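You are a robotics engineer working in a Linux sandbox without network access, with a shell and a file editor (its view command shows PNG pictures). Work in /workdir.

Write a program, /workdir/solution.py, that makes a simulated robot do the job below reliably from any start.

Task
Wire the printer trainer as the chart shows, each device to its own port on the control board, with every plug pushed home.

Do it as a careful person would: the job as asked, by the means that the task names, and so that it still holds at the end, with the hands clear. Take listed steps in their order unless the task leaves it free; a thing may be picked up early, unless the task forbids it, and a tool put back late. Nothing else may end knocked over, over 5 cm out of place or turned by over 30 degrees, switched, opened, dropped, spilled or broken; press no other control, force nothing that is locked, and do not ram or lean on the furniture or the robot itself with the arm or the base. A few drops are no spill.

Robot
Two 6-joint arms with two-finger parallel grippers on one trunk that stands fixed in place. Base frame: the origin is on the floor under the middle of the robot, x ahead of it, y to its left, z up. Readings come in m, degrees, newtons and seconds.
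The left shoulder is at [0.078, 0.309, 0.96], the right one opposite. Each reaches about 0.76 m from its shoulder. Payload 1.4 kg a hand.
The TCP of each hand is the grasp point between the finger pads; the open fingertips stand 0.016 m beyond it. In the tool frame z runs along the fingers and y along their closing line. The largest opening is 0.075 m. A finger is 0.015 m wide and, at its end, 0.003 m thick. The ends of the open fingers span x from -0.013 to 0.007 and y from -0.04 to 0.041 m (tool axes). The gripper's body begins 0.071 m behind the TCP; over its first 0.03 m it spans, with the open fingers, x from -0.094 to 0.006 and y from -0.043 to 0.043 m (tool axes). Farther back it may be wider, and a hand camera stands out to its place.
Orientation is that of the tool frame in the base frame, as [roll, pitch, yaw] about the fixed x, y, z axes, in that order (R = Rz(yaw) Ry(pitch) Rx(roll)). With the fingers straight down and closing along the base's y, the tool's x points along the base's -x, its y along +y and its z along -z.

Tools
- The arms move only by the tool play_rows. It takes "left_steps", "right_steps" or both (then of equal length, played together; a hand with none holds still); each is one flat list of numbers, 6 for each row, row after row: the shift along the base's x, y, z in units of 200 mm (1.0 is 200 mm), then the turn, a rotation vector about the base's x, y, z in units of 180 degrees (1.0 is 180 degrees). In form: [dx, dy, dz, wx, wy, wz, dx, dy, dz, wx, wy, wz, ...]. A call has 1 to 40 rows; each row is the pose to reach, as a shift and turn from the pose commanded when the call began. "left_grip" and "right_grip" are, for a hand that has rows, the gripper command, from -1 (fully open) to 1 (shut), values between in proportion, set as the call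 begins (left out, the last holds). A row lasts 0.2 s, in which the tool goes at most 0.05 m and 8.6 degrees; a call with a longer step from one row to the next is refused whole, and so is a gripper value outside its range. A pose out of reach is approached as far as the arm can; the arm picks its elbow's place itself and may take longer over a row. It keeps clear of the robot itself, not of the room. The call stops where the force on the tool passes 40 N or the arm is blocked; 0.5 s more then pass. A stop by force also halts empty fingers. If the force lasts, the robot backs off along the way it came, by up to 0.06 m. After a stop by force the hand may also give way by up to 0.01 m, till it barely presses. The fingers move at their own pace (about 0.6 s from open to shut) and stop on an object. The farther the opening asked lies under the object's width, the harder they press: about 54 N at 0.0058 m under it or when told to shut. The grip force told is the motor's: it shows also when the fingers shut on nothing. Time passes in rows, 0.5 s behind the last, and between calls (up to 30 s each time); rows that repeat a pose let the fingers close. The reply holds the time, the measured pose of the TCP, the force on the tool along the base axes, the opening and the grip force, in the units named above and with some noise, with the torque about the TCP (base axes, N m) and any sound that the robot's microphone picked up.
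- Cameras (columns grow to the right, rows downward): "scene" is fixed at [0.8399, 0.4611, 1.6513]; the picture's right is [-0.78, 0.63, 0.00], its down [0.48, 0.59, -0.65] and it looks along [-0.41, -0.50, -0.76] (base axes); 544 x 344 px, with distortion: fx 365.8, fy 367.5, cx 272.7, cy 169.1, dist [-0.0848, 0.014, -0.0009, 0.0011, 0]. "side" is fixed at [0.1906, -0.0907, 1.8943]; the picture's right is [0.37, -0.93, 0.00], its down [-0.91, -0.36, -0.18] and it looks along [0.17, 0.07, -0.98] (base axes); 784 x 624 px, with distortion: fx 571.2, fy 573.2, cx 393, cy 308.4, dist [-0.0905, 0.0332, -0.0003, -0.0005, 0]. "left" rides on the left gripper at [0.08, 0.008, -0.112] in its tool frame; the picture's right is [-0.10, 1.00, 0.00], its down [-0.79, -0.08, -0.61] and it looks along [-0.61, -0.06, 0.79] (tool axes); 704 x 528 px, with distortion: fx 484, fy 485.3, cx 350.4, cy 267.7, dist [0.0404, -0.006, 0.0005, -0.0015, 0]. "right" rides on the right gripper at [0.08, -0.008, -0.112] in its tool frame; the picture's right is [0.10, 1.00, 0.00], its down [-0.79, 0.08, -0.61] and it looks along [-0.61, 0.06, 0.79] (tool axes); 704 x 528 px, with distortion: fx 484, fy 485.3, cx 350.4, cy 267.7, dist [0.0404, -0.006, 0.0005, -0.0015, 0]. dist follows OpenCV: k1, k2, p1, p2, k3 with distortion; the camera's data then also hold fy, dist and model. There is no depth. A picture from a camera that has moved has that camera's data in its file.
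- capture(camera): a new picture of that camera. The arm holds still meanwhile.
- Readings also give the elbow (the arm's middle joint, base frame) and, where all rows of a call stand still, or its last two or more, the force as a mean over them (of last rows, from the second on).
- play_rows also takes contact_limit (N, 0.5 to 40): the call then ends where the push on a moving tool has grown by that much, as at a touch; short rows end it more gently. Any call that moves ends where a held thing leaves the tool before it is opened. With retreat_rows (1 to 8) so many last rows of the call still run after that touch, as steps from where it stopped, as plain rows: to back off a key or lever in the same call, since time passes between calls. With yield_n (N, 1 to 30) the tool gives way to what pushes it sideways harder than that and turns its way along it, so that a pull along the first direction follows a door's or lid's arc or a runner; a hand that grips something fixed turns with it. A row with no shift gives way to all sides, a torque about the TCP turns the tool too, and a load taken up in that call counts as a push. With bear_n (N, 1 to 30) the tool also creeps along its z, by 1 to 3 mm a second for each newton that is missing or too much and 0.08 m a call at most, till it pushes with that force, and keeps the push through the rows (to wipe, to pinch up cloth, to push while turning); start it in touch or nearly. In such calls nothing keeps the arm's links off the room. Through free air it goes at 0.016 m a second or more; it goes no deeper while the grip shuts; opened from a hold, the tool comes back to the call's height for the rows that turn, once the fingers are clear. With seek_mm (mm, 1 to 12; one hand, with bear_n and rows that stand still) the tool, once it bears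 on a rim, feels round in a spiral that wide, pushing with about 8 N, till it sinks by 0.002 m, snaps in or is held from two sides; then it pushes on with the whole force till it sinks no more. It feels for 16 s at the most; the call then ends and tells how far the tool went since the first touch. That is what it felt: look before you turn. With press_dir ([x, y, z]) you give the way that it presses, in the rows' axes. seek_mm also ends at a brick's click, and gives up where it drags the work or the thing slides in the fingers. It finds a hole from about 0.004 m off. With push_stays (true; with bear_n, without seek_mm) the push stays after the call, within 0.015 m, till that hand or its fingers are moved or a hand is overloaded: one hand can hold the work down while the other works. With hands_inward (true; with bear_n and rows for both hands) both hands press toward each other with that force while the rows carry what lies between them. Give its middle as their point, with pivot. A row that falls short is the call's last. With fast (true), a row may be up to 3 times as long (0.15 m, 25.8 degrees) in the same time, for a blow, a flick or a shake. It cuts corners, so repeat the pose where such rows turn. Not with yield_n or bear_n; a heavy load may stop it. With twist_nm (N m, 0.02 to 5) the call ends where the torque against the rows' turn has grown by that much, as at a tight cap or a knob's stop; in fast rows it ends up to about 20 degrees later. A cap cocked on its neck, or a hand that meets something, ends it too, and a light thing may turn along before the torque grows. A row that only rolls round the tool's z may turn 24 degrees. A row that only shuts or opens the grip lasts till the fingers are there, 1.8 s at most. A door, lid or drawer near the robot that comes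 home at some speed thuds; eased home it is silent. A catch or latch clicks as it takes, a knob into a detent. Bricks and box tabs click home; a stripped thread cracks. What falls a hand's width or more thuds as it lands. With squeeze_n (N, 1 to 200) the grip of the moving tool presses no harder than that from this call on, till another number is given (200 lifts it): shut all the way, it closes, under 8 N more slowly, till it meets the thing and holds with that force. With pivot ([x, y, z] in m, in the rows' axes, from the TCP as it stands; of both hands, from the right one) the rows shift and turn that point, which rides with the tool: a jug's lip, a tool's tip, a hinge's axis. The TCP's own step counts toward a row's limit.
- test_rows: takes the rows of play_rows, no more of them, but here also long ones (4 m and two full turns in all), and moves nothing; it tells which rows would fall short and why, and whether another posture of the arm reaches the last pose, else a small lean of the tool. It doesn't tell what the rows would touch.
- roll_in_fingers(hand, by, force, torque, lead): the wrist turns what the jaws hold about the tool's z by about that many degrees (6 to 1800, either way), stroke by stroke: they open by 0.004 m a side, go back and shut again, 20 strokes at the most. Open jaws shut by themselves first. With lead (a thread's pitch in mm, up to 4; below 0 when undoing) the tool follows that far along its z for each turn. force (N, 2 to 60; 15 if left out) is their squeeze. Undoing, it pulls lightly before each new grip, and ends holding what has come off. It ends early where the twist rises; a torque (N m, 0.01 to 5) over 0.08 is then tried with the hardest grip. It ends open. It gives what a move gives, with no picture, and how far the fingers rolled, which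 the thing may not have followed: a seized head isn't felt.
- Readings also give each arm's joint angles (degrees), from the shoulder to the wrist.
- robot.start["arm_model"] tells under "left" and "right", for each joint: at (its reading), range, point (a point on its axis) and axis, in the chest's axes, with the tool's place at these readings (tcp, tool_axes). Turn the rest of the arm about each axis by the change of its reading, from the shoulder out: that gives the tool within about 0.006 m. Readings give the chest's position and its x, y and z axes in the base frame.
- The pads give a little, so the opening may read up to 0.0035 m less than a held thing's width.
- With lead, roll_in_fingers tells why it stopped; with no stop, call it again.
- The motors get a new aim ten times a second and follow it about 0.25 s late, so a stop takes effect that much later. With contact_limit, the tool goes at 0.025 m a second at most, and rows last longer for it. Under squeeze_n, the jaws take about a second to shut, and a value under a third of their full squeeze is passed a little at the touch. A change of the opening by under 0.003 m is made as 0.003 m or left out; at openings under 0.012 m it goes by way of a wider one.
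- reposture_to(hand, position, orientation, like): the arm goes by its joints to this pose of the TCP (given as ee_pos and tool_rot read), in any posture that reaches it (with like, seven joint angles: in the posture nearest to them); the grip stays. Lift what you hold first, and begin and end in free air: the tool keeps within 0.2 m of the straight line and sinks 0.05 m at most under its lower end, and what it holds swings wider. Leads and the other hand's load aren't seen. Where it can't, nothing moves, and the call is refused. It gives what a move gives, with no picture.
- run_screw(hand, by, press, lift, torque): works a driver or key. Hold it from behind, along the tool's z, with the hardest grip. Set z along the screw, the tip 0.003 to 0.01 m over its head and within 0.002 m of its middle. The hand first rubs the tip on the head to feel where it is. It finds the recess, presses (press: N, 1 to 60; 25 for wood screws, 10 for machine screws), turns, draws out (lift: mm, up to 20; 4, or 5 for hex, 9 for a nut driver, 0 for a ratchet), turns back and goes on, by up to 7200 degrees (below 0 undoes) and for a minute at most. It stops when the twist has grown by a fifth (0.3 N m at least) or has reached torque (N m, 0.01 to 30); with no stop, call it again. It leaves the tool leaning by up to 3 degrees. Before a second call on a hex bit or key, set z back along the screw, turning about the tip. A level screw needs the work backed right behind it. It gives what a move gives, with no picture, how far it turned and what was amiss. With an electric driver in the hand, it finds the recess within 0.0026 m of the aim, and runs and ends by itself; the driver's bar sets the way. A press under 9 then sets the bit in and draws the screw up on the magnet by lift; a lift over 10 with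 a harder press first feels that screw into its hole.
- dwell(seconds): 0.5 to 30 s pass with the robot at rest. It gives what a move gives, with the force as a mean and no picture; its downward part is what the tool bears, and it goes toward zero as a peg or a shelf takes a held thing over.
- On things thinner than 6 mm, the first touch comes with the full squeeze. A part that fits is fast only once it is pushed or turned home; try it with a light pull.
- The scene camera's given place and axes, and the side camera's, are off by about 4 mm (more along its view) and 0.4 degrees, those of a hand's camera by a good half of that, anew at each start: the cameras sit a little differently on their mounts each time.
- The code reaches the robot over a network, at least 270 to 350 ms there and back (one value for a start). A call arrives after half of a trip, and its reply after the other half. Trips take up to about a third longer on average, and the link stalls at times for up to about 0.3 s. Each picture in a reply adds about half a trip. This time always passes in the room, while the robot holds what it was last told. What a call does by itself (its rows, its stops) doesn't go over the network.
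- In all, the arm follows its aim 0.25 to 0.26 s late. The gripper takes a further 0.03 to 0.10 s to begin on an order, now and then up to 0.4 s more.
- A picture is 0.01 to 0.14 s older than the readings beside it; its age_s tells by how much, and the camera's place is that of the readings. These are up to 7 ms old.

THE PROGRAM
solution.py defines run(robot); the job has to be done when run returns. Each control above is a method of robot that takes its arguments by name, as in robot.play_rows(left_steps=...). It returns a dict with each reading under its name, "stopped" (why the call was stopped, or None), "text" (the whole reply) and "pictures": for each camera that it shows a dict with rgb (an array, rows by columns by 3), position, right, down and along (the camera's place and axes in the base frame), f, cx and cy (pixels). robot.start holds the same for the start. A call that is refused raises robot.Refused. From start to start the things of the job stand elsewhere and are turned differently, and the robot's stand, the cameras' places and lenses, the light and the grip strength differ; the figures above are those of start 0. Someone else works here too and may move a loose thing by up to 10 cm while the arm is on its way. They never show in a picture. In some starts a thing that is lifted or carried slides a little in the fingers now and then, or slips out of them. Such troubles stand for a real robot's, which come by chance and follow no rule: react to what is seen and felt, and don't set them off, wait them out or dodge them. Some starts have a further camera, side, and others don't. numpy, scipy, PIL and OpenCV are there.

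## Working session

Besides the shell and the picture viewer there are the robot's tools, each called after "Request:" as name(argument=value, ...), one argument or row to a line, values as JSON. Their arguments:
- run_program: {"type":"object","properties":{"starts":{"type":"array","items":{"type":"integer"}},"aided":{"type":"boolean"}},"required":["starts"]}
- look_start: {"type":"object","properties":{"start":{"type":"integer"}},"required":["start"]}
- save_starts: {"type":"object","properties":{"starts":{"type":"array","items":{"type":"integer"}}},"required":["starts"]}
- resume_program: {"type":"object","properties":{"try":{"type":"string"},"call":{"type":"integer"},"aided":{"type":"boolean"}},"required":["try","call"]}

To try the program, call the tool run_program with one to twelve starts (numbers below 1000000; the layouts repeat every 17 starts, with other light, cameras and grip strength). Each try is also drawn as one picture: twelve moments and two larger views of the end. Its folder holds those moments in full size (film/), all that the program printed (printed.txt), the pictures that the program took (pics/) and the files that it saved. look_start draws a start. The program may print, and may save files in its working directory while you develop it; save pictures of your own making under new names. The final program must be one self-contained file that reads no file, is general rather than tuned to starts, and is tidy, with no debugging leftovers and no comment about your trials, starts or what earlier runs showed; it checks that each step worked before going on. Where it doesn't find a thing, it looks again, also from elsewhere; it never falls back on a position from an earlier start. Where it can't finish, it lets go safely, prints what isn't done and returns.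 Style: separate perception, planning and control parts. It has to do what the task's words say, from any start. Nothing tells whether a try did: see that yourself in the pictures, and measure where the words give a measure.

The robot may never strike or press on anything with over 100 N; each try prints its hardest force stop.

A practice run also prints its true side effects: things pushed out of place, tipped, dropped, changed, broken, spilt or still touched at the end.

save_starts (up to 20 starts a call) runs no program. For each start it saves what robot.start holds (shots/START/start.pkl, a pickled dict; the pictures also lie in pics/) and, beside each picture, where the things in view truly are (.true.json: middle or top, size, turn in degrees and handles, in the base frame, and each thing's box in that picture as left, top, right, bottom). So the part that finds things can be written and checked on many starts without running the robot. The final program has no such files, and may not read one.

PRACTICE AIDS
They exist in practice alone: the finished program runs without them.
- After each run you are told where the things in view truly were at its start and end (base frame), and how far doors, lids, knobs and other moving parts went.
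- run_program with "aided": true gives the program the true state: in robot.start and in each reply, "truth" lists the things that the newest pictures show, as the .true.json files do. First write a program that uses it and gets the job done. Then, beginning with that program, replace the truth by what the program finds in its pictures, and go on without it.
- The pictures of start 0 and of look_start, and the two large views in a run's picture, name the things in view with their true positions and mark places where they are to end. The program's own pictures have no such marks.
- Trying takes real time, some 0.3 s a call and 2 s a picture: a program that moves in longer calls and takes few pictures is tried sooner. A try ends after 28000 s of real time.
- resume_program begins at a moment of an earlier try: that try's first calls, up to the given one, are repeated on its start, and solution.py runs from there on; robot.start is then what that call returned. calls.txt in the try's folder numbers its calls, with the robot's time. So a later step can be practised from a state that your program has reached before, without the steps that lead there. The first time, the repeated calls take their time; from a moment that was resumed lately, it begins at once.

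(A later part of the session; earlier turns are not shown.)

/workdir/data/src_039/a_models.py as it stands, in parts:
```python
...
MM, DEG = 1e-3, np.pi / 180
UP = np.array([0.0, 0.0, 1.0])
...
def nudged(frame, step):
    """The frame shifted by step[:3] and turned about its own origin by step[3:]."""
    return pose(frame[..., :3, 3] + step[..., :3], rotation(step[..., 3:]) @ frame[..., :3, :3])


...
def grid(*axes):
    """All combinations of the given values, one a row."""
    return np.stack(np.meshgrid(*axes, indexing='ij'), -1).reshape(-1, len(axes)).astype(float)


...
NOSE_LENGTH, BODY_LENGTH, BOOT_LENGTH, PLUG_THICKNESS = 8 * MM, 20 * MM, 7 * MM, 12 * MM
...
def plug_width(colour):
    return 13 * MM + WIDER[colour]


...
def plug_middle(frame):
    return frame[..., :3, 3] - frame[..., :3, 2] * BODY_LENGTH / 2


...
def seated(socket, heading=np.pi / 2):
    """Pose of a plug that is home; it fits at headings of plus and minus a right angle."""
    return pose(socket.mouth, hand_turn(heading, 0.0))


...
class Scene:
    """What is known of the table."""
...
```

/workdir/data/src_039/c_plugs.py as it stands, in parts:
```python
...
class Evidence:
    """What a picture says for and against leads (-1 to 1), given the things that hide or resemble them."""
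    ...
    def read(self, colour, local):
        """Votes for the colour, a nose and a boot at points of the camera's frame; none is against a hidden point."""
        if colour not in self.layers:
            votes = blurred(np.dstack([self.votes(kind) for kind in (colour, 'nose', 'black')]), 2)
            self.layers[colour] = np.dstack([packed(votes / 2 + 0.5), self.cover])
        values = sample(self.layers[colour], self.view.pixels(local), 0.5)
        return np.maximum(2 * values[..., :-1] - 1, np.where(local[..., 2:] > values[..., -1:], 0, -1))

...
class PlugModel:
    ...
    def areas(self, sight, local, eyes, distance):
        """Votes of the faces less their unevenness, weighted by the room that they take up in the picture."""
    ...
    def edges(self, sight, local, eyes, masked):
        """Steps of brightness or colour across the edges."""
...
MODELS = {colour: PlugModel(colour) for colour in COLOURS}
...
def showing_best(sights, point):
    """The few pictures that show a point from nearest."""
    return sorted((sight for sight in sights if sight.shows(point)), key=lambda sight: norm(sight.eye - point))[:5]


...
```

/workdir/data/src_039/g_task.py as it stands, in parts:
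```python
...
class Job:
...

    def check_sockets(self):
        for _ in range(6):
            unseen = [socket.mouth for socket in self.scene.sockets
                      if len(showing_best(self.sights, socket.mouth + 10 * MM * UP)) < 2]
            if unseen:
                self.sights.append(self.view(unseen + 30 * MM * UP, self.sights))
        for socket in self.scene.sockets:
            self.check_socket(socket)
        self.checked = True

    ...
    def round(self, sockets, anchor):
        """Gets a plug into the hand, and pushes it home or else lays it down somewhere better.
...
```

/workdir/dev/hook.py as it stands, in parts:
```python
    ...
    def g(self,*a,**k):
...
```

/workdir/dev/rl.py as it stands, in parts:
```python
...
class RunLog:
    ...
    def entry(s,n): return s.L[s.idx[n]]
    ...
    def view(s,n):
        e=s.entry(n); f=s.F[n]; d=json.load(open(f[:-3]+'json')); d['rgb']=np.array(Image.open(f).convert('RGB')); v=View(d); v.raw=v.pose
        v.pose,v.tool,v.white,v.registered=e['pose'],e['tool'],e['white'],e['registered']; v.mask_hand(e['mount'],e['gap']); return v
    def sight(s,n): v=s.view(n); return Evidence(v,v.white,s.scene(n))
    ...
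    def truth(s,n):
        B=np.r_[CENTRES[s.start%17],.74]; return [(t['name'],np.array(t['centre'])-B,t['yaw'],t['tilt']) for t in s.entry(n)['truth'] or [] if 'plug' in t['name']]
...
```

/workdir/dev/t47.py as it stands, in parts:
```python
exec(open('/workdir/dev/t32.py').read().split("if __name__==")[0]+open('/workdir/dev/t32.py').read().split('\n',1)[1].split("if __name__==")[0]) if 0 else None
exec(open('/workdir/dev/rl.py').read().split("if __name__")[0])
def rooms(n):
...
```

```bash
cd /workdir && sed -n 168,262p src/c_plugs.py; sed -n '/^PLUG_THICKNESS/,/^class Hold/p' src/a_models.py | head -110
```

```text
        self.hiders = [hider.astype(np.float32) for hider in hiders]
        cells = (np.arange(count) * 2 + 1) / count - 1
        self.faces = np.concatenate([np.roll(grid([1], cells, cells), a, 1) for a in range(3)]) * self.half
        self.areas = 4 * self.half.prod() / self.half / count ** 2
        edges = np.array([[np.roll(grid(np.linspace(-0.8, 0.8, 5), [i], [j]), a, 1) for i, j in self.CORNERS] for a in range(3)])
        self.edges = edges * (self.half - radius)
        self.borders = (edges == 1).all(2)

    def turned(self, points, eyes):
        """The points mirrored to the side of each eye, and which of them nothing hides."""
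        points = (self.middle + np.sign(eyes - self.middle)[:, None] * points).astype(np.float32)
        return points, ~np.any([blocked(points, eyes, hider) for hider in self.hiders], 0)

    def patches(self, eyes):
        """Points on the faces, with the area that each stands for as seen from the eye."""
        points, shown = self.turned(self.faces, eyes)
        sight = eyes - self.middle
        slant = np.maximum(abs(sight) - self.half, 0) / norm(sight, axis=1, keepdims=True)
        return points, shown * np.repeat(slant * self.areas, len(self.faces) // 3, 1)

    def outlines(self, eyes):
        """Points on the edges (eyes, direction, corner, along, 3), and which of them show."""
        sight = abs(eyes - self.middle)
        bulge = np.zeros((len(eyes), 3, 3, 1, 3))
        for a in range(3):
            others = [(a + 1) % 3, (a + 2) % 3]
            bulge[:, a, :, 0][..., others] = unit(sight[:, others[::-1]])[:, None] * self.CORNERS
            bulge[:, a, 0, 0, others] = np.sqrt(0.5)
        points, shown = self.turned((self.edges + self.radius * bulge).reshape(len(eyes), -1, 3), eyes)
        facing = ((sight > self.half)[:, None, None] & self.borders).any(-1)
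        return points.reshape(-1, 3, 3, 5, 3), shown.reshape(-1, 3, 3, 5) & facing[..., None]


class PlugModel:
    """Scores poses of a plug against pictures."""
    TRAIL = (np.outer([22, 25.5, 30, 36], [0, 0, -1]) * MM).astype(np.float32)  # boot and first stretch of cable
    TRAIL_AREAS = np.array([35, 30, 30, 20]) * MM ** 2
    FULL_AREA, FULL_LENGTH = 450 * MM ** 2, 100 * MM

    def __init__(self, colour):
        self.colour = colour
        body, nose = body_box(colour), nose_box(colour)
        self.body, self.nose = Block(body, 1.1 * MM, 4, [nose, BOOT_BOX]), Block(nose, 0.5 * MM, 3, [body])
        self.corners = np.r_[corners(*body), corners(*nose)]

    def areas(self, sight, local, eyes, distance):
        """Votes of the faces less their unevenness, weighted by the room that they take up in the picture."""
        total = 0
        for kind, block in enumerate((self.body, self.nose)):
            points, areas = block.patches(eyes)
            points = carry(local, points)
            shade = 1.5 * sample(sight.shade, sight.view.pixels(points)).reshape(len(eyes), 3, -1)
            weights = areas.reshape(shade.shape) + 1e-12
            uneven = abs(shade - np.average(shade, 2, weights)[..., None]).reshape(areas.shape)
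            total = total + ((sight.read(self.colour, points)[..., kind] - ramp(uneven, 0.01, 0.1)) * areas).sum(1)
        trail = np.broadcast_to(self.TRAIL, (len(eyes), 4, 3))
        areas = self.TRAIL_AREAS * ~blocked(trail, eyes, self.nose.hiders[0]) * norm(unit(eyes)[:, :2], axis=1)[:, None]
        total = total + (sight.read(self.colour, carry(local, trail))[..., ::2].max(-1) * areas).sum(1)
        return total * (distance / norm(eyes - self.body.middle, axis=1)) ** 2 / self.FULL_AREA

    def edges(self, sight, local, eyes, masked):
        """Steps of brightness or colour across the edges."""
        total = 0
        for block in (self.body, self.nose):
            points, shown = block.outlines(eyes)
            if block is self.nose:
                shown &= points[..., 2] > 0.9 * MM
            pixels = sight.view.pixels(carry(local, points.reshape(len(eyes), -1, 3))).reshape(-1, 3, 3, 5, 2)
            along = pixels[..., -1, :] - pixels[..., 0, :]
            across = unit(along)[..., None, ::-1] * np.float32([1, -1])
            one, other = (sample(sight.steps(self.colour), pixels + side * across) for side in (1, -1))
            step = norm(((one - other)[..., :3] * shown[..., None]).sum(-2), axis=-1) / np.maximum(shown.sum(-1), 1)
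            weight = (shown * np.minimum(one[..., 3], other[..., 3]) if masked else shown).mean(-1)
            # An inner edge that falls together with the outline must not count twice.
            apart = abs(((pixels[:, :, 1:, 2] - pixels[:, :, :1, 2]) * across[:, :, :1, 0]).sum(-1))
            weight[:, :, 0] *= ramp(np.where(weight[:, :, 1:] > 0, apart, 9).min(-1), 2, 5)
            length = norm(along, axis=-1) * norm(eyes, axis=1)[:, None, None] / sight.view.lens[0, 0] / 0.7
            total = total + (np.log1p(75 * step) / 3.3 * weight * length).sum((1, 2))
        return total / self.FULL_LENGTH

    def score(self, frames, sights, around, edges=1.0, masked=True):
        """Sum over the pictures, each good for about one, of poses near a point."""
        total = 0
        for sight in sights:
            local = (inv(sight.view.pose) @ frames).astype(np.float32)
            eyes = -(local[:, None, :3, 3] @ local[:, :3, :3])[:, 0]
            total = total + self.areas(sight, local, eyes, norm(sight.eye - around))
            if edges:
                total = total + edges * self.edges(sight, local, eyes, masked)
        return total / (1 + edges)


MODELS = {colour: PlugModel(colour) for colour in COLOURS}
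PLUG_TURNS = np.concatenate([plug_turn(*grid(np.arange(count) / count * 2 * np.pi, [dip * DEG], np.arange(4) * np.pi / 4).T)
                             for dip, count in ((-65, 6), (-40, 12), (-18, 16), (0, 20), (18, 16), (40, 12), (62, 8), (85, 3))])
```

```bash
cd /workdir && grep -n "def nudged" -A8 src/a_models.py; grep -n "def seated" -A6 src/a_models.py; grep -n "def body_box" -A8 src/a_models.py; grep -n "PLUG_THICKNESS.*=" src/a_models.py; grep -n "CENTRES" dev/load.py | cut -c1-400; grep -n "^def sheet" -A6 dev/load.py; head -8 dev/load.py | cut -c1-200
```

```text
62:def nudged(frame, step):
63-    """The frame shifted by step[:3] and turned about its own origin by step[3:]."""
64-    return pose(frame[..., :3, 3] + step[..., :3], rotation(step[..., 3:]) @ frame[..., :3, :3])
65-
66-
67-def offset(frame, start):
68-    """The step that nudges start to frame."""
69-    turn = frame[..., :3, :3] @ np.swapaxes(start[..., :3, :3], -1, -2)
70-    vector = Rotation.from_matrix(turn.reshape(-1, 3, 3)).as_rotvec().reshape(turn.shape[:-1])
206:def seated(socket, heading=np.pi / 2):
207-    """Pose of a plug that is home; it fits at headings of plus and minus a right angle."""
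208-    return pose(socket.mouth, hand_turn(heading, 0.0))
209-
210-
211-# ---------------------------------------------------------------------------------------- chart
212-# The chart is a tent card.  Its frame lies in the middle of its lower edge: y to the left, z up the face.
183:def body_box(colour):
184-    half = np.array([PLUG_THICKNESS, plug_width(colour)]) / 2
185-    return np.array([[*-half, -BODY_LENGTH], [*half, 0]])
186-
187-
188-def nose_box(colour):
189-    half = np.array([6 * MM, 8 * MM + WIDER[colour]]) / 2
190-    return np.array([[*-half, 0], [*half, NOSE_LENGTH]])
191-
172:NOSE_LENGTH, BODY_LENGTH, BOOT_LENGTH, PLUG_THICKNESS = 8 * MM, 20 * MM, 7 * MM, 12 * MM
3:CENTRES={0:(.51,-.19),1:(.51,.01),2:(.41,-.24),3:(.41,-.23),4:(.46,-.24),5:(.51,-.14),6:(.41,-.09),7:(.51,-.09),8:(.41,-.19),9:(.41,-.24),10:(.51,-.24),11:(.46,-.14),12:(.41,-.19),13:(.41,-.24),14:(.41,-.09),15:(.46,-.14),16:(.51,-.09)}
17:    B=np.r_[CENTRES[n%17],.74]; out=[]
44:def sheet(name,rows):
45-    w=max(len(r) for r in rows); save(name,np.vstack([np.hstack(r+[r[0]*0]*(w-len(r))) for r in rows]))
import glob,pickle,sys,time
for f in sorted(glob.glob('/workdir/src/*.py'))+['/workdir/dev/dbg.py']: exec(compile(open(f).read(),f,'exec'))
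CENTRES={0:(.51,-.19),1:(.51,.01),2:(.41,-.24),3:(.41,-.23),4:(.46,-.24),5:(.51,-.14),6:(.41,-.09),7:(.51,-.09),8:(.41,-.19),9:(.41,-.24),10:(.51,-.24),11:(.46,-.14),12:(.41,-.19),13:(.41,-.24),14:(.4
def survey(n):
    log=pickle.load(open(glob.glob('/workdir/runs/01[34]_start%d/log.pkl'%n)[0],'rb')); out=[]
    for e in log:
        if e[0]!='cal': v=fat(e[1]); v.hand=e[0]; v.truth=e[2]; out.append(v)
    return out
```

```bash
cd /workdir && sed -i 's/3:(.41,-.23)/3:(.41,-.24)/' dev/load.py && cat > dev/t54.py <<'E'
import sys; a=sys.argv[1:]; sys.argv=['x']
exec(open('/workdir/dev/rl.py').read())
STEPS=grid([0],[0],np.arange(-2,5.1,0.5)*MM,np.arange(-12,13,3)*DEG,np.arange(-16,17,4)*DEG,[0])
S=Scene().sockets
def parts(s,sight):
    frames,middle=nudged(seated(s),STEPS),plug_middle(seated(s)); M=MODELS[s.colour]
    local=(inv(sight.view.pose)@frames).astype(np.float32); eyes=-(local[:,None,:3,3]@local[:,:3,:3])[:,0]
    return np.array([M.areas(sight,local,eyes,norm(sight.eye-middle)),M.edges(sight,local,eyes,True)],np.float16)
def true(R,ns,s):
    for n in ns[::-1]:
        c=[(c-s.mouth-9.5*MM*UP,t) for _,c,y,t in R.truth(n)]; c=[x for x in c if norm(x[0])<.012]
        if c: return np.r_[c[0][0]*1e3,c[0][1]]
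for name in a:
    R=RunLog(name); eps=[]; last=None; out=[]
    for e in R.L:
        if e['n'] not in R.F: continue
        k='all' if 'check_sockets' in e['stack'] else 'rel' if 'release' in e['stack'] else 'search' if 'search' in e['stack'] else None
        if k and k==last: eps[-1][1].append(e['n'])
        elif k: eps.append((k,[e['n']]))
        last=k
    for k,ns in eps:
        f=R.entry(ns[-1])['filled']; idx=[i for i in range(14) if f[i]]
        T={i:true(R,ns,S[i]) for i in idx}
        if k=='rel':
            i0=R.idx[ns[0]]; g=R.L[i0-1]['filled']; idx=[i for i in idx if not g[i]]
        if k=='search': idx=[i for i in idx if T[i] is not None and (T[i][3]>=5 or T[i][2]>.5)]
        if not idx: continue
        sights=[]
        for n in ns: v=R.view(n); x=Evidence(v,v.white,Scene()); x.n=n; sights.append(x)
        for i in idx:
            sh=showing_best(sights,plug_middle(seated(S[i])))
            if sh: out.append(dict(run=name,kind=k,i=i,ns=[x.n for x in sh],true=T[i],eyes=np.array([x.eye-S[i].mouth for x in sh]),reg=[x.view.registered for x in sh],parts=np.array([parts(S[i],x) for x in sh])))
    pickle.dump(out,open('/workdir/data/seat_%s.pkl'%name,'wb')); print(name,len(out),flush=True)
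E
export OMP_NUM_THREADS=1 OPENBLAS_NUM_THREADS=1; (timeout 560 python3 dev/t54.py 040_69 040_68 040_70 040_71 040_72 040_73 038_63 > /tmp/a.txt 2>&1 &) ; time timeout 560 python3 dev/t54.py 040_74 040_77 038_55 040_75 040_76 040_78 040_79; cat /tmp/a.txt
```

```text
040_74 63
040_77 55
038_55 40
040_75 30
040_76 34
040_78 33
040_79 32
040_69 119
040_68 29
040_70 42
040_71 35
040_72 39
040_73 28
real	1m5.823s
user	1m3.035s
sys	0m1.874s
```

```bash
cd /workdir && sleep 10; cat > dev/t55.py <<'E'
import sys; a=sys.argv[1:]; sys.argv=['x']
exec(open('/workdir/dev/load.py').read())
STEPS=grid([0],[0],np.arange(-2,5.1,0.5)*MM,np.arange(-12,13,3)*DEG,np.arange(-16,17,4)*DEG,[0])
S=Scene().sockets
D=[d for f in sorted(glob.glob('/workdir/data/seat_*.pkl')) for d in pickle.load(open(f,'rb'))]
def est(d,w=4,pr=0.004,phys=0,T=None):
    p=d['parts'].astype(np.float32).mean(0); sc=(p[0]+w*p[1])/(1+w)-pr*(norm(STEPS[:,3:],axis=1)/(3.5*DEG))**2
    lift=abs(STEPS[:,3:5])@np.array([plug_width(S[d['i']].colour),PLUG_THICKNESS])/2
    sc=sc-phys*np.maximum(lift-STEPS[:,2]-.5*MM,0)/MM
    q=((p[0]+p[1])/2).max()
    if T: W=np.exp((sc-sc.max())/T); W/=W.sum(); return np.r_[W@STEPS[:,2]*1e3,W@STEPS[:,3:5]/DEG,W@(STEPS[:,2]+lift)*1e3,q]
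    k=sc.argmax(); return np.r_[STEPS[k,2]*1e3,STEPS[k,3:5]/DEG,(STEPS[k,2]+lift[k])*1e3,q]
if __name__=='__main__' and not a:
  print(len(D))
  for d in D:
    if d['true'] is not None and (d['true'][3]>=5 or d['true'][2]>.5):
        print(d['run'],d['kind'],S[d['i']].name,d['ns'][0],len(d['ns']),d['true'].round().astype(int),est(d).round(1),est(d,pr=.001).round(1))
E
python3 dev/t55.py | awk 'NR%2==1 || /all|rel/' | cut -c1-150
```

```text
3004
038_55 rel X MOTOR 154 1 [1 1 2 4] [ 1.  -6.   4.   2.3  0.7] [ 1.  -6.   4.   2.3  0.7]
038_55 search X MOTOR 220 2 [1 1 2 4] [-0.5 -3.   8.   0.8  0.4] [-0.5 -3.   8.   0.8  0.4]
038_55 search X MOTOR 397 2 [1 1 2 5] [3.  3.  0.  3.4 0.5] [3.  3.  0.  3.4 0.5]
038_55 search X MOTOR 523 1 [1 1 2 6] [ 1.  -6.   8.   2.7  0.6] [ 1.  -6.   8.   2.7  0.6]
038_55 search X MOTOR 611 1 [1 1 2 6] [-2.  -3.   0.  -1.6  0.3] [-2.  -3.   0.  -1.6  0.3]
038_55 search X MOTOR 735 3 [1 1 2 6] [ 2.5 -6.   0.   3.4  0.3] [ 2.5 -6.   0.   3.4  0.3]
038_55 search X MOTOR 872 1 [1 1 2 6] [ 3.  -6.   0.   3.9  0.5] [ 3.  -6.   0.   3.9  0.5]
038_55 all X MOTOR 1086 5 [1 1 2 6] [ 1.  -6.   4.   2.3  0.4] [ 2.  -9.   4.   3.8  0.4]
040_69 search port X 330 1 [-4 -1  2 16] [ 2.   3.  -8.   3.3  0.2] [ 1.   6.  -8.   2.7  0.2]
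040_69 search port X 450 3 [-4 -1  2 16] [  2.    3.  -16.    4.1   0.5] [  2.    3.  -16.    4.1   0.5]
040_69 search port X 773 2 [-4 -1  2 16] [  1.5  -6.  -16.    4.1   0.8] [  1.5  -6.  -16.    4.1   0.8]
040_69 search port E 967 5 [2 0 1 8] [ 1.5  0.  12.   2.8  0.5] [ 1.5  0.  12.   2.8  0.5]
040_69 search port X 1080 2 [-4 -1  2 16] [  1.5   6.  -16.    4.1   0.5] [  1.5   6.  -16.    4.1   0.5]
040_69 search port X 1108 1 [-4 -1  2 16] [  3.    0.  -16.    4.7   0.7] [  3.    0.  -16.    4.7   0.7]
040_69 rel port Z 1166 2 [2 0 0 6] [1.  0.  8.  1.8 0.7] [1.  0.  8.  1.8 0.7]
040_69 search port Z 1171 1 [1 0 0 6] [ 1.5  0.  12.   2.8  0.6] [ 1.5  0.  12.   2.8  0.6]
040_69 search port X 1220 3 [-4 -1  2 16] [ 2.   3.  -4.   2.9  0.5] [ -0.5   9.  -12.    2.1   0.5]
040_69 search port E 1224 2 [ 2  0  2 10] [ 2.   0.  12.   3.3  0.6] [ 1.5  3.  12.   3.2  0.6]
040_69 search port Z 1366 1 [1 0 0 6] [3.  6.  0.  3.9 0.8] [3.  6.  0.  3.9 0.8]
040_69 search port E 1538 1 [2 0 2 9] [2.5 3.  8.  3.8 0.9] [ 2.   0.  12.   3.3  0.9]
040_69 search port Z 1604 2 [1 0 0 6] [1.5 3.  8.  2.8 0.9] [1.5 3.  8.  2.8 0.9]
040_69 search port X 1718 1 [-4  0  2 15] [ 1.5  0.  -4.   1.9  0.4] [  5.    0.  -16.    6.7   0.4]
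040_69 search EXTRUDER 1718 1 [1 0 1 4] [0.  0.  4.  0.4 0.7] [0.  0.  4.  0.4 0.7]
040_69 search port Z 1790 1 [1 0 1 6] [-0.5  3.   8.   0.8  0.7] [ 0.   0.  12.   1.3  0.7]
040_69 search EXTRUDER 1790 1 [-1  1  1  4] [ 1.5 -3.  -4.   2.4  0.7] [ 1.5 -3.  -4.   2.4  0.7]
040_69 search port Z 1817 1 [1 0 1 6] [2.5 0.  0.  2.5 0.9] [2.5 0.  0.  2.5 0.9]
040_69 search EXTRUDER 1817 1 [-1  1  1  4] [ 1.  -3.   0.   1.4  0.3] [ 1.  -3.   0.   1.4  0.3]
040_69 search port Z 1863 1 [1 0 1 6] [1.5 3.  8.  2.8 0.5] [1.5 3.  8.  2.8 0.5]
040_69 search EXTRUDER 1863 1 [-1  1  1  4] [1.5 0.  0.  1.5 0.9] [ 0.5 -9.   0.   1.8  0.9]
040_69 search port E 1901 1 [-3 -1  3 12] [  2.    3.  -12.    3.7   0.7] [  2.    3.  -12.    3.7   0.7]
040_69 search port Z 1987 1 [1 0 1 6] [2.5 0.  0.  2.5 0.9] [ 1.  -3.   8.   2.3  0.9]
040_69 search EXTRUDER 1987 1 [-1  1  1  4] [ 0.  -3.   4.   0.9  0.3] [  3.5 -12.  -12.    6.5   0.3]
040_69 search port Z 2040 1 [1 0 1 6] [2.5 3.  4.  3.4 0.9] [ 1.  -3.   8.   2.3  0.9]
040_69 search EXTRUDER 2038 1 [-1  1  1  4] [ 2.5 -3.  -4.   3.4  0.8] [ 2.5 -3.  -4.   3.4  0.8]
040_69 search port Z 2054 2 [1 0 1 6] [ 0.5 -3.   8.   1.8  0.8] [ 1.  -6.   8.   2.7  0.8]
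040_69 search EXTRUDER 2054 1 [-1  1  1  4] [ 1.  -9.  -4.   2.8  0.7] [ 1.  -9.  -4.   2.8  0.7]
040_69 search port Z 2065 2 [1 0 1 6] [ 0.5 -6.   8.   2.2  0.7] [ 0.5 -6.   8.   2.2  0.7]
040_69 search EXTRUDER 2065 1 [-1  1  1  4] [ 1.  -9.  -4.   2.8  0.7] [ 1.  -9.  -4.   2.8  0.7]
040_69 all port X 2088 5 [-3  0  2 14] [  1.5  -3.  -16.    3.6   0.7] [  1.5  -3.  -16.    3.6   0.7]
040_69 all port Z 2093 5 [1 0 1 6] [ 0.5 -3.   8.   1.8  0.6] [ 0.5 -3.   8.   1.8  0.6]
040_69 all port E 2080 5 [-3 -1  3 12] [  3.    6.  -12.    5.1   0.6] [  3.    6.  -12.    5.1   0.6]
040_69 all EXTRUDER 2086 5 [-1  1  1  4] [ 1.  -3.   0.   1.4  0.6] [ 1.5 -6.  -4.   2.8  0.6]
040_69 all port X 2169 5 [-3  0  2 14] [  2.5   0.  -16.    4.2   0.5] [  2.5   0.  -16.    4.2   0.5]
040_69 all port Z 2158 5 [-1  0  1  4] [ 1.  -3.  -4.   1.9  0.6] [ 1.  -3.  -4.   1.9  0.6]
040_69 all EXTRUDER 2167 5 [0 0 1 3] [ 1.5 -3.   0.   1.9  0.6] [ 1.5 -3.   0.   1.9  0.6]
040_69 search EXTRUDER 2195 2 [0 0 1 3] [ 2.  -6.  -4.   3.3  0.8] [ 2.  -6.  -4.   3.3  0.8]
040_69 search port Z 2244 2 [-1  0  1  4] [ 1.   0.  -4.   1.4  0.8] [ 1.   0.  -4.   1.4  0.8]
040_69 all port X 2282 5 [-3  0  2 14] [  2.5   0.  -16.    4.2   0.5] [  2.5   0.  -16.    4.2   0.5]
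040_69 all port Z 2308 5 [-1  0  1  4] [ 0.5 -3.  -4.   1.4  0.6] [ 0.5 -3.  -4.   1.4  0.6]
040_69 all EXTRUDER 2308 5 [0 0 1 3] [ 1.5 -3.   0.   1.9  0.6] [ 1.5 -3.   0.   1.9  0.6]
040_70 search port STOP 1242 1 [0 0 1 1] [2.  0.  4.  2.4 0.7] [ 1.  -6.   0.   1.7  0.7]
040_70 search port STOP 1377 3 [0 0 1 1] [0.5 0.  0.  0.5 0.4] [0.5 0.  0.  0.5 0.4]
040_70 search port STOP 1572 2 [0 0 1 1] [-0.5 -3.   4.   0.3  0.6] [-0.5 -3.   4.   0.3  0.6]
040_70 all port STOP 1641 3 [0 0 1 1] [0.5 0.  0.  0.5 0.5] [0.5 0.  0.  0.5 0.5]
040_70 all END STOP 1645 2 [1 1 0 5] [-0.5 -3.   8.   0.7  0.5] [-0.5 -3.   8.   0.7  0.5]
040_71 rel port Y 707 5 [-3 -1  2 11] [  1.5   3.  -12.    3.2   0.7] [  1.5   3.  -12.    3.2   0.7]
040_72 search X MOTOR 369 1 [ 0 -2  0  7] [-0.5  9.   4.   1.3  0.3] [-0.5  9.   4.   1.3  0.3]
040_72 search X MOTOR 484 2 [ 0 -1  0  5] [-1.   6.   4.   0.3  0.4] [-1.   6.   4.   0.3  0.4]
040_72 search X MOTOR 572 1 [ 0 -1  0  5] [ 1.5  6.  -4.   2.8  0.5] [ 1.5  6.  -4.   2.8  0.5]
040_72 search X MOTOR 689 1 [ 0 -1  0  5] [ 1.5  6.  -4.   2.8  0.6] [ 1.5  6.  -4.   2.8  0.6]
040_72 search X MOTOR 891 1 [ 0 -1  0  5] [0.5 6.  0.  1.4 0.1] [0.  6.  4.  1.3 0.1]
040_74 rel port Z 683 1 [ 2 -1  1 10] [ 1.   3.  12.   2.7  0.5] [ 1.   3.  12.   2.7  0.5]
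040_74 search port Z 690 1 [ 2 -1  1  9] [ 2.5 -6.   8.   4.2  0.3] [ 2.  -6.  12.   4.1  0.3]
040_74 search port Z 837 2 [ 2 -1  2  9] [ 2.   3.  12.   3.7  0.7] [ 2.   3.  12.   3.7  0.7]
040_74 search port Z 979 1 [ 2 -1  2  9] [2.  3.  0.  2.4 0.4] [2.  6.  0.  2.9 0.4]
040_74 search port Z 1187 1 [ 2 -1  2  9] [ 2.5  6.  12.   4.6  0.5] [ 2.5  6.  12.   4.6  0.5]
040_74 all port Z 1263 5 [ 2 -1  2  8] [1.5 3.  8.  2.8 0.6] [1.5 3.  8.  2.8 0.6]
040_74 all port STOP 1263 5 [0 1 0 5] [ 0.  -6.   0.   0.7  0.6] [ 0.  -6.   0.   0.7  0.6]
040_74 search port Z 1310 4 [ 2 -1  2  8] [1.  3.  8.  2.3 0.4] [1.  6.  8.  2.7 0.4]
040_74 search port Z 1320 2 [ 2 -1  2  8] [2.  3.  8.  3.3 0.6] [ 2.   3.  12.   3.7  0.6]
040_74 search port STOP 1349 2 [0 2 1 9] [ 3.  -9.   0.   4.   0.4] [ 3.  -9.   0.   4.   0.4]
040_74 search port Z 1468 2 [ 2 -1  2  8] [-0.5  6.  12.   1.6  0.5] [-0.5  6.  12.   1.6  0.5]
040_74 search port STOP 1499 1 [0 1 1 4] [0.5 6.  0.  1.2 0.3] [0.5 6.  0.  1.2 0.3]
040_74 search port STOP 1564 3 [0 1 1 4] [ 2.  -6.   0.   2.7  0.5] [ 2.  -6.   0.   2.7  0.5]
040_74 all port Z 1623 4 [ 2 -1  2  8] [ 1.   6.  12.   3.1  0.4] [ 1.   6.  12.   3.1  0.4]
040_74 all port STOP 1623 4 [0 1 1 4] [ 1.  -3.   0.   1.3  0.4] [ 1.  -3.   0.   1.3  0.4]
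040_75 rel Y MOTOR 275 2 [0 1 0 5] [ 1.  -3.   0.   1.4  0.7] [ 1.  -3.   0.   1.4  0.7]
040_75 search Y MOTOR 291 2 [0 1 0 5] [ 0.5 -6.   0.   1.4  0.5] [ 0.5 -6.   0.   1.4  0.5]
040_76 rel port Y 1044 1 [0 1 0 5] [ 0.5 -6.   0.   1.4  0.8] [ 0.5 -6.   0.   1.4  0.8]
040_77 rel X MOTOR 162 1 [0 1 0 5] [ 0.5 -6.   0.   1.4  0.9] [ 0.5 -6.   0.   1.4  0.9]
040_77 search X MOTOR 230 2 [0 1 0 5] [ 0.5 -6.   0.   1.4  0.5] [ 0.5 -6.   0.   1.4  0.5]
040_77 search X MOTOR 911 4 [-1  2  2  8] [-0.5 -6.   0.   0.4  0.5] [-0.5 -6.   0.   0.4  0.5]
040_78 search Z MOTOR 942 1 [ 1 -1  1  7] [ 3.   3.  12.   4.7  0.5] [ 3.   3.  12.   4.7  0.5]
040_78 search Z MOTOR 990 1 [ 1 -1  1  7] [0.5 6.  8.  2.2 0.7] [0.5 6.  8.  2.2 0.7]
040_78 all Z MOTOR 1114 3 [ 1 -1  1  7] [0.5 3.  8.  1.8 0.5] [0.5 3.  8.  1.8 0.5]
040_79 search port X 188 2 [1 1 1 6] [ 2.  -6.   4.   3.3  0.7] [ 2.  -6.   4.   3.3  0.7]Traceback (most recent call last):
  File "/workdir/dev/t55.py", line 16, in <module>
    if d['true'] is not None and (d['true'][3]>=5 or d['true'][2]>.5):
                                  ~~~~~~~~~^^^
IndexError: index 3 is out of bounds for axis 0 with size 3
```

```bash
cd /workdir && sed -i "s#data/seat_\*.pkl#data/seat_0??_*.pkl#" dev/t55.py && cat > dev/t56.py <<'E'
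import sys; sys.argv=['x','1']
exec(open('/workdir/dev/t55.py').read())
def tgap(d):
    x,y,z,t=d['true']; t=t*DEG; lat=max(np.hypot(x,y),.1); h=(abs(x)*6+abs(y)*plug_width(S[d['i']].colour)*500)/lat
    return z+.25+10*(1-np.cos(t))+np.sin(t)*h
for kw in (dict(),dict(pr=.002),dict(pr=.002,phys=.01),dict(pr=.002,phys=.01,T=.004),dict(pr=.002,phys=.01,T=.01),dict(w=2,pr=.002,phys=.01,T=.004)):
    print(kw)
    for nv in ((1,),(2,3),(4,5)):
        for lab,f in (('good',lambda d:d['true'] is not None and tgap(d)<1),('mid',lambda d:d['true'] is not None and 1<=tgap(d)<2.3),('bad',lambda d:d['true'] is not None and tgap(d)>=2.3),('none',lambda d:d['true'] is None)):
            E=np.array([est(d,**kw) for d in D if len(d['ns']) in nv and f(d) and (d['kind']!='search' or lab=='bad')]); 
            if len(E): E=E[E[:,4]>.2]; print('   views',nv,lab,len(E),np.percentile(E[:,3],[0,10,25,50,75,90,97,100]).round(1),'>1.5: %.2f >2: %.2f >2.5: %.2f'%tuple((E[:,3]>t).mean() for t in (1.5,2,2.5)))
E
python3 dev/t56.py
```

```text
{}
   views (1,) good 156 [-1.1 -0.6 -0.5  0.   0.4  0.9  1.1  2.4] >1.5: 0.01 >2: 0.01 >2.5: 0.00
   views (1,) bad 36 [-2.  -0.1  2.3  3.8  4.7  5.6  6.6  6.7] >1.5: 0.83 >2: 0.81 >2.5: 0.69
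   views (1,) none 53 [-1.7 -0.7 -0.5  0.   0.3  0.8  1.2  1.7] >1.5: 0.04 >2: 0.00 >2.5: 0.00
   views (2, 3) good 109 [-2.  -0.5 -0.5  0.   0.5  1.   1.4  1.9] >1.5: 0.02 >2: 0.00 >2.5: 0.00
   views (2, 3) mid 2 [0.5 0.6 0.8 1.1 1.5 1.7 1.7 1.8] >1.5: 0.50 >2: 0.00 >2.5: 0.00
   views (2, 3) bad 30 [-0.2  1.4  2.5  3.3  3.7  4.1  4.1  4.2] >1.5: 0.83 >2: 0.77 >2.5: 0.73
   views (2, 3) none 51 [-1.5 -0.5 -0.5 -0.2  0.5  1.3  2.   3.1] >1.5: 0.06 >2: 0.04 >2.5: 0.02
   views (4, 5) good 84 [-1.5 -0.5 -0.5  0.   0.4  0.6  1.2  1.3] >1.5: 0.00 >2: 0.00 >2.5: 0.00
   views (4, 5) mid 12 [1.3 1.4 1.7 1.9 2.  2.3 2.3 2.3] >1.5: 0.75 >2: 0.17 >2.5: 0.00
   views (4, 5) bad 14 [0.4 1.7 2.3 3.2 4.2 4.2 4.8 5.1] >1.5: 0.86 >2: 0.86 >2.5: 0.64
   views (4, 5) none 26 [-1.  -0.8  0.   0.4  0.7  2.1  2.9  3.3] >1.5: 0.15 >2: 0.12 >2.5: 0.08
{'pr': 0.002}
   views (1,) good 156 [-1.1 -0.6 -0.5  0.   0.5  0.9  1.1  2.4] >1.5: 0.01 >2: 0.01 >2.5: 0.00
   views (1,) bad 36 [-2.  -0.1  2.8  4.1  5.1  6.5  6.7  6.7] >1.5: 0.83 >2: 0.83 >2.5: 0.81
   views (1,) none 53 [-1.7 -0.7 -0.5  0.   0.3  0.8  1.7  1.8] >1.5: 0.06 >2: 0.00 >2.5: 0.00
   views (2, 3) good 109 [-2.  -0.5 -0.5  0.   0.5  1.   1.4  1.9] >1.5: 0.02 >2: 0.00 >2.5: 0.00
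   views (2, 3) mid 2 [0.5 0.6 0.8 1.1 1.5 1.7 1.7 1.8] >1.5: 0.50 >2: 0.00 >2.5: 0.00
   views (2, 3) bad 30 [0.8 1.4 2.5 3.3 3.7 4.1 4.1 4.2] >1.5: 0.87 >2: 0.83 >2.5: 0.73
   views (2, 3) none 51 [-1.5 -0.5 -0.5  0.   0.7  1.3  2.   3.1] >1.5: 0.06 >2: 0.04 >2.5: 0.02
   views (4, 5) good 84 [-1.5 -0.5 -0.5  0.   0.4  0.9  1.3  1.8] >1.5: 0.01 >2: 0.00 >2.5: 0.00
   views (4, 5) mid 12 [1.3 1.4 1.8 1.9 2.1 2.3 2.7 2.8] >1.5: 0.83 >2: 0.25 >2.5: 0.08
   views (4, 5) bad 14 [0.4 2.5 2.9 3.6 4.2 4.5 5.  5.1] >1.5: 0.93 >2: 0.93 >2.5: 0.86
   views (4, 5) none 26 [-1.  -0.5  0.   0.4  0.7  2.1  2.9  3.3] >1.5: 0.15 >2: 0.12 >2.5: 0.08
{'pr': 0.002, 'phys': 0.01}
   views (1,) good 156 [-1.1 -0.5 -0.4  0.   0.5  0.9  1.4  2.4] >1.5: 0.01 >2: 0.01 >2.5: 0.00
   views (1,) bad 36 [-2.   0.9  2.8  4.1  5.1  6.5  6.7  6.7] >1.5: 0.86 >2: 0.86 >2.5: 0.81
   views (1,) none 53 [-1.  -0.6 -0.5  0.   0.7  1.2  1.7  1.8] >1.5: 0.06 >2: 0.00 >2.5: 0.00
   views (2, 3) good 109 [-1.5 -0.5 -0.5  0.   0.5  1.1  1.4  2.1] >1.5: 0.03 >2: 0.01 >2.5: 0.00
   views (2, 3) mid 2 [0.5 0.6 0.8 1.1 1.5 1.7 1.7 1.8] >1.5: 0.50 >2: 0.00 >2.5: 0.00
   views (2, 3) bad 30 [0.8 1.4 2.8 3.3 3.7 4.1 4.1 4.2] >1.5: 0.87 >2: 0.83 >2.5: 0.77
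   views (2, 3) none 51 [-1.  -0.5 -0.5  0.   0.8  1.3  2.   3.1] >1.5: 0.08 >2: 0.04 >2.5: 0.02
   views (4, 5) good 84 [-0.5 -0.5 -0.5  0.   0.4  0.9  1.3  1.8] >1.5: 0.01 >2: 0.00 >2.5: 0.00
   views (4, 5) mid 12 [1.3 1.4 1.8 1.9 2.1 2.3 2.7 2.8] >1.5: 0.83 >2: 0.25 >2.5: 0.08
   views (4, 5) bad 14 [2.3 2.5 3.2 3.6 4.2 4.5 5.  5.1] >1.5: 1.00 >2: 1.00 >2.5: 0.86
   views (4, 5) none 26 [-0.5 -0.5  0.   0.4  0.7  2.1  2.9  3.3] >1.5: 0.15 >2: 0.12 >2.5: 0.08
{'pr': 0.002, 'phys': 0.01, 'T': 0.004}
   views (1,) good 156 [-1.  -0.5 -0.2  0.   0.5  0.9  1.2  2.5] >1.5: 0.01 >2: 0.01 >2.5: 0.00
   views (1,) bad 36 [-2.   1.   2.8  4.1  5.1  5.6  6.5  6.6] >1.5: 0.86 >2: 0.86 >2.5: 0.81
   views (1,) none 53 [-1.  -0.5 -0.4  0.1  0.5  0.8  1.4  1.9] >1.5: 0.04 >2: 0.00 >2.5: 0.00
   views (2, 3) good 109 [-1.7 -0.5 -0.3 -0.   0.5  1.   1.7  1.9] >1.5: 0.06 >2: 0.00 >2.5: 0.00
   views (2, 3) mid 2 [0.6 0.7 0.9 1.2 1.5 1.7 1.8 1.8] >1.5: 0.50 >2: 0.00 >2.5: 0.00
   views (2, 3) bad 30 [0.9 1.8 2.7 3.4 3.7 4.1 4.3 4.7] >1.5: 0.97 >2: 0.80 >2.5: 0.80
   views (2, 3) none 51 [-1.2 -0.5 -0.3  0.1  0.7  1.   2.3  3.2] >1.5: 0.08 >2: 0.06 >2.5: 0.02
   views (4, 5) good 84 [-0.7 -0.5 -0.4  0.   0.5  0.7  0.9  1.2] >1.5: 0.00 >2: 0.00 >2.5: 0.00
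   views (4, 5) mid 12 [1.3 1.5 1.9 1.9 2.  2.3 2.4 2.5] >1.5: 0.92 >2: 0.25 >2.5: 0.00
   views (4, 5) bad 14 [1.4 2.4 2.8 3.5 4.1 4.6 5.  5.1] >1.5: 0.93 >2: 0.93 >2.5: 0.86
   views (4, 5) none 26 [-0.4 -0.2  0.   0.3  0.6  2.3  2.9  3. ] >1.5: 0.15 >2: 0.15 >2.5: 0.08
{'pr': 0.002, 'phys': 0.01, 'T': 0.01}
   views (1,) good 156 [-1.  -0.4 -0.1  0.1  0.6  0.9  1.2  2.5] >1.5: 0.01 >2: 0.01 >2.5: 0.00
   views (1,) bad 36 [-1.6  1.4  2.7  3.9  4.8  5.4  6.1  6.4] >1.5: 0.89 >2: 0.86 >2.5: 0.83
   views (1,) none 53 [-0.9 -0.5 -0.2  0.2  0.5  0.8  1.3  2. ] >1.5: 0.02 >2: 0.00 >2.5: 0.00
   views (2, 3) good 109 [-1.7 -0.5 -0.2  0.1  0.7  0.9  1.5  2. ] >1.5: 0.06 >2: 0.00 >2.5: 0.00
   views (2, 3) mid 2 [0.9 1.  1.2 1.4 1.6 1.7 1.8 1.8] >1.5: 0.50 >2: 0.00 >2.5: 0.00
   views (2, 3) bad 30 [1.  2.  2.7 3.4 3.8 4.1 4.5 4.9] >1.5: 0.97 >2: 0.90 >2.5: 0.80
   views (2, 3) none 51 [-0.9 -0.4 -0.2  0.2  0.8  1.2  2.4  3.4] >1.5: 0.08 >2: 0.06 >2.5: 0.04
   views (4, 5) good 84 [-0.7 -0.5 -0.2  0.1  0.6  0.7  1.   1.2] >1.5: 0.00 >2: 0.00 >2.5: 0.00
   views (4, 5) mid 12 [1.5 1.8 1.8 1.9 2.2 2.3 2.3 2.3] >1.5: 0.92 >2: 0.42 >2.5: 0.00
   views (4, 5) bad 14 [1.4 2.5 2.9 3.3 4.1 4.5 4.9 5.1] >1.5: 0.93 >2: 0.93 >2.5: 0.86
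   views (4, 5) none 26 [-0.3 -0.1  0.1  0.4  0.6  2.6  2.9  3. ] >1.5: 0.15 >2: 0.15 >2.5: 0.12
{'w': 2, 'pr': 0.002, 'phys': 0.01, 'T': 0.004}
   views (1,) good 156 [-1.  -0.5 -0.2  0.   0.5  0.9  1.3  4.2] >1.5: 0.02 >2: 0.02 >2.5: 0.01
   views (1,) bad 36 [-2.   1.   2.8  4.   4.9  5.8  6.1  6.6] >1.5: 0.83 >2: 0.83 >2.5: 0.81
   views (1,) none 53 [-0.9 -0.5 -0.4  0.1  0.4  0.8  1.6  1.9] >1.5: 0.06 >2: 0.00 >2.5: 0.00
   views (2, 3) good 109 [-1.6 -0.5 -0.2  0.   0.7  1.3  1.6  1.9] >1.5: 0.06 >2: 0.00 >2.5: 0.00
   views (2, 3) mid 2 [0.8 0.9 1.1 1.3 1.5 1.7 1.8 1.8] >1.5: 0.50 >2: 0.00 >2.5: 0.00
   views (2, 3) bad 30 [1.2 1.8 2.4 3.5 3.9 4.2 4.7 5.6] >1.5: 0.97 >2: 0.77 >2.5: 0.70
   views (2, 3) none 51 [-1.  -0.5 -0.3  0.1  0.9  1.2  2.3  3.2] >1.5: 0.08 >2: 0.04 >2.5: 0.04
   views (4, 5) good 84 [-0.8 -0.5 -0.3  0.   0.5  0.8  0.9  1.1] >1.5: 0.00 >2: 0.00 >2.5: 0.00
   views (4, 5) mid 12 [1.5 1.8 1.9 2.  2.  2.2 2.3 2.3] >1.5: 1.00 >2: 0.33 >2.5: 0.00
   views (4, 5) bad 14 [2.2 2.6 2.8 3.4 4.1 4.5 4.9 5.1] >1.5: 1.00 >2: 1.00 >2.5: 0.93
   views (4, 5) none 26 [-0.4 -0.2  0.   0.3  0.7  2.5  2.9  2.9] >1.5: 0.15 >2: 0.15 >2.5: 0.12
```

```bash
cd /workdir && cat > dev/t57.py <<'E'
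import sys; sys.argv=['x','1']
exec(open('/workdir/dev/t55.py').read())
for d in D:
    if d['kind']=='search': continue
    e=est(d,pr=.002,phys=.01,T=.004)
    if e[3]>1.45 or e[4]<.2: print(d['run'],d['kind'],S[d['i']].name,d['ns'],None if d['true'] is None else d['true'].round().astype(int),e.round(1))
E
python3 dev/t57.py | cut -c1-140
```

```text
038_55 rel X MOTOR [154] [1 1 2 4] [ 1.1 -5.7  4.   2.4  0.7]
038_55 rel FAN [793] None [ 1.1 -5.1 -0.   1.7  0.4]
038_55 all X MOTOR [1086, 1088, 1090, 1082, 1094] [1 1 2 6] [ 1.7 -8.2  4.   3.3  0.4]
038_63 rel FAN [1298, 1303, 1301, 1305, 1308] None [ 2.2 -3.   4.   2.9  0.5]
038_63 all port STOP [1463, 1471, 1477, 1467, 1489] [0 0 2 2] [ 1.6 -0.   3.4  1.9  0.5]
038_63 all FAN [1484, 1465, 1487, 1480, 1477] None [ 2.2 -3.   4.   3.   0.5]
038_63 all Z MOTOR [1584, 1591, 1587, 1597, 1595] [ 0 -2  0  7] [ 1.   8.9 -0.4  2.3  0.6]
038_63 all port STOP [1587, 1599, 1595, 1591, 1597] [0 0 2 2] [ 1.9 -0.1  0.6  1.9  0.5]
038_63 all port FAN [1595, 1599, 1587, 1597, 1593] None [ 4.7  6.2 -0.1  5.5 -0.2]
038_63 all Z MOTOR [1748, 1773, 1768, 1752, 1766] [ 0 -2  0  7] [1.  8.9 0.1 2.3 0.5]
038_63 all port STOP [1746, 1754, 1762, 1758, 1750] [0 0 2 1] [ 1.9 -0.   0.   1.9  0.5]
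038_63 all HEATER [1754, 1762, 1770, 1766, 1746] None [ 3.7 11.9  3.1  5.5 -0.2]
040_68 rel FAN [1014, 1026, 1024, 1017, 1019] None [ 2.3 -0.6 -0.   2.4  0.4]
040_68 rel FAN [1063, 1066] None [ 1.  -7.1 -2.4  2.   0.4]
040_68 all Z MOTOR [1303, 1305] [-1  0  0  3] [ 0.9 -3.  -4.   1.7  0.5]
040_68 all FAN [1303, 1305] None [ 1.1 -3.  -3.7  1.8  0.3]
040_69 rel port Z [1166, 1169] [2 0 0 6] [0.9 0.  8.  1.8 0.7]
040_69 all port X [2088, 2080, 2084, 2100, 2090] [-3  0  2 14] [  1.5  -3.  -16.    3.7   0.7]
040_69 all port Z [2093, 2080, 2088, 2086, 2082] [1 0 1 6] [ 0.7 -3.   8.   2.   0.6]
040_69 all port E [2080, 2093, 2088, 2082, 2086] [-3 -1  3 12] [  3.    6.  -12.    5.1   0.6]
040_69 all EXTRUDER [2086, 2093, 2080, 2090, 2082] [-1  1  1  4] [ 1.4 -5.4 -2.9  2.5  0.6]
040_69 all port X [2169, 2158, 2165, 2171, 2162] [-3  0  2 14] [  2.7  -0.  -16.    4.4   0.5]
040_69 all port Z [2158, 2177, 2167, 2171, 2169] [-1  0  1  4] [ 1.  -3.  -4.   1.9  0.6]
040_69 all EXTRUDER [2167, 2181, 2171, 2158, 2175] [0 0 1 3] [ 1.4 -3.  -0.   1.8  0.6]
040_69 all port X [2282, 2308, 2310, 2286, 2284] [-3  0  2 14] [  2.5  -0.  -16.    4.2   0.5]
040_69 all Y MOTOR [2291, 2288, 2299, 2286, 2282] [0 0 0 0] [-0.5 -0.  -0.  -0.5  0.2]
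040_69 all port Z [2308, 2282, 2303, 2312, 2286] [-1  0  1  4] [ 0.6 -3.  -4.   1.5  0.6]
040_69 all EXTRUDER [2308, 2306, 2303, 2282, 2284] [0 0 1 3] [ 1.5 -3.  -0.   1.9  0.6]
040_70 rel END STOP [1235] [ 1 -1  0  3] [0.7 4.2 8.  2.  0.4]
040_70 rel HEATER [1636, 1639] None [ 1.6 -3.  12.   3.2  0.5]
040_70 all END STOP [1645, 1641] [1 1 0 5] [ 0.8 -5.6  4.7  1.9  0.5]
040_70 all HEATER [1645, 1641] None [ 1.2 -0.1 12.   2.5  0.5]
040_71 rel port Y [707, 718, 714, 712, 710] [-3 -1  2 11] [  1.5   3.1 -12.    3.2   0.7]
040_71 rel END STOP [1102] [ 0 -1  0  2] [ 0.6 -9.7  7.1  2.5  0.4]
040_71 all port E [1490, 1492] [0 0 0 1] [ 1.2 -3.  -0.4  1.7  0.7]
040_72 rel HEATER [1063, 1073, 1071, 1069, 1066] None [ 1.6 -2.8  4.   2.3  0.4]
040_74 rel port Z [683] [ 2 -1  1 10] [ 1.   3.  12.   2.7  0.5]
040_74 all port Z [1263, 1272, 1268, 1270, 1274] [ 2 -1  2  8] [1.4 3.  8.  2.7 0.6]
040_74 all port FAN [1280, 1282, 1263, 1278, 1284] None [ 4.7 -9.6 -4.1  6.3 -0.2]
040_74 all port Z [1623, 1625, 1629, 1631] [ 2 -1  2  8] [ 1.3  4.6 12.   3.2  0.4]
040_75 rel Y MOTOR [275, 278] [0 1 0 5] [ 1.  -3.5 -0.   1.5  0.7]
040_76 rel HEATER [1891] None [ 0.7  3.  -8.   1.9  0.4]
040_77 all X MOTOR [746, 742, 740, 738, 734] None [ 4.2  0.2 -1.9  5.4 -0.2]
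040_77 all Z MOTOR [808, 798, 821, 812, 815] None [ 3.1 -4.2 -9.2  4.7 -0.2]
040_77 all X MOTOR [1009, 1005, 1003, 1001, 997] None [ 3.7  2.7  9.9  5.5 -0.1]
040_77 all Y MOTOR [1899, 1895] [0 0 0 1] [ 1.1 -3.   0.   1.6  0.6]
040_78 all Z MOTOR [1114, 1108, 1110] [ 1 -1  1  7] [0.5 3.  8.  1.8 0.5]
040_79 all port X [234, 236, 223, 229, 221] None [ 1.2  0.1  6.   2.1 -0.1]
```

```bash
cd /workdir && grep -n "class Socket" -A14 src/a_models.py; grep -n "snags\|proud\|sweeps" src/*.py | cut -c1-170; grep -n "def level" -A5 src/a_models.py; grep -n "def bearing" -A4 src/a_models.py; sh dev/lg.sh 040_68 1005 1066 | cut -c1-180
```

```text
127:class Socket:
128-    name: str
129-    colour: str
130-    mouth: np.ndarray
131-    filled: bool = False
132-    proud: bool = False  # its plug stands too high, as with a cable caught under it
133-    snags: int = 0  # how often its plug was to be pulled out for that
134-    free_end: np.ndarray = None  # where the other end of the lead in it was left, while that is loose
135-
136-    def hole(self):
137-        return np.array([4.25 * MM + WIDER[self.colour] / 2, 3.15 * MM])
138-
139-    def shell(self):
140-        return np.array([8.85 * MM + WIDER[self.colour] / 2, 8.1 * MM])
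141-
src/a_models.py:6:plug is home; one that stands proud is pulled out and seated again.
src/a_models.py:132:    proud: bool = False  # its plug stands too high, as with a cable caught under it
src/a_models.py:133:    snags: int = 0  # how often its plug was to be pulled out for that
src/c_plugs.py:461:    """How well the pictures show a plug in a socket (below 0: it is empty), and how far that stands proud of home."""
src/g_task.py:41:        self.sweeps = 0
src/g_task.py:159:        socket.proud = bool(socket.filled and rise > most)
src/g_task.py:355:        socket.filled, socket.proud, socket.free_end, self.checked = False, False, None, False
src/g_task.py:466:            if len(missed) > 1 or socket.snags:
src/g_task.py:505:        self.sweeps += 1
src/g_task.py:506:        ends = plan_sweep(self.room(), self.hold, seat, self.sweeps)
src/g_task.py:597:                if socket.proud and socket.snags < 3:
src/g_task.py:609:        A plug that stands proud is pulled out and seated again.  So is the first plug of a lead whose free end
src/g_task.py:612:        colour, proud = sockets[0].colour, sockets[0].proud
src/g_task.py:613:        sockets[0].snags += proud
src/g_task.py:616:        plugs, pullable = ([], sockets[0]) if proud else (self.search(sockets[0], anchor), anchor)
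src/g_task.py:632:            elif proud:
src/g_task.py:698:    missing = [socket.name for socket in job.scene.sockets if not socket.filled or socket.proud]
97:def level(direction):
98-    """Level unit vectors toward these directions."""
99-    return np.stack([np.cos(direction), np.sin(direction), 0 * direction], -1)
100-
101-
102-def bearing(vector):
102:def bearing(vector):
103-    return np.arctan2(vector[..., 1], vector[..., 0])
104-
105-
106-def ramp(value, zero, one):
1005 press 1 tip [21.2 112.1 27.5]
1006 press 1 tip [20.4 111.5 27]
1007 press 1 tip [20 112.1 26.9]
1008 shove 5.2 off [0.9 -0.1 3.1] [90 -10 -0] F [-9.3 -4.4 5]
1008 enter FAN True [2.1 -1.2 -2.3] slid 6 [-0.9 -1]
1009 press 12 tip [26 108.1 24.2]
1010 press 16 tip [26 109.1 20.5]
1010 push_home SNAP
1011 insert SEATED FAN
1026 check_socket FAN 0.48/2.5 0.45/4.0 0.43/3.5 0.39/2.5 0.37/2.5 0.38/2.0 filled PROUD [no truth]
1026 == 'FAN' anchor port FAN
1026 choose_move right UNPLUG cost 10.6 hold [-0.4 0 13.2] 21.0
1035 lower off [1.7 0.2 0.8] F [-7.7 -2.6 5.3]
1039 inspect hold [-2.6 -0.3 11.2] 23.2 G q42.64 tip [20 109.9 50.6] gap 12.2 [no truth]
1039 take gap 12.2
1039 unplug True
1044 shove 0.0 off [-3 -9.5 -4.2] [89 -22 1] F [-10.3 -4.9 0.8]
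1044 sweep 1
1049 inspect hold [-2.6 -0.3 11.1] 23.8 G q42.12 tip [26.4 105 36.6] gap 12.2 [no truth]
1049 enter FAN
1053 lower off [-0.9 -0.7 -1.8] F [-0.7 -0.2 2.3]
1054 press 1 tip [21 113.6 25.7]
1055 press 1 tip [20.1 113.3 25.2]
1056 shove 5.2 off [0.6 0.9 3.1] [90 -23 -0] F [-9 -3 8.9]
1056 enter FAN True [1.8 1 -4] slid 5 [0.3 -1.2]
1057 press 12 tip [25.1 109.3 22.8]
1058 press 16 tip [25.1 110.8 21.2]
1059 press 20 tip [25.1 110.3 20.3]
1059 push_home SNAP
1060 insert SEATED FAN
1066 check_socket FAN 0.34/1.0 0.38/1.0 filled [no truth]
1066 == 'port HEAT' anchor None
```

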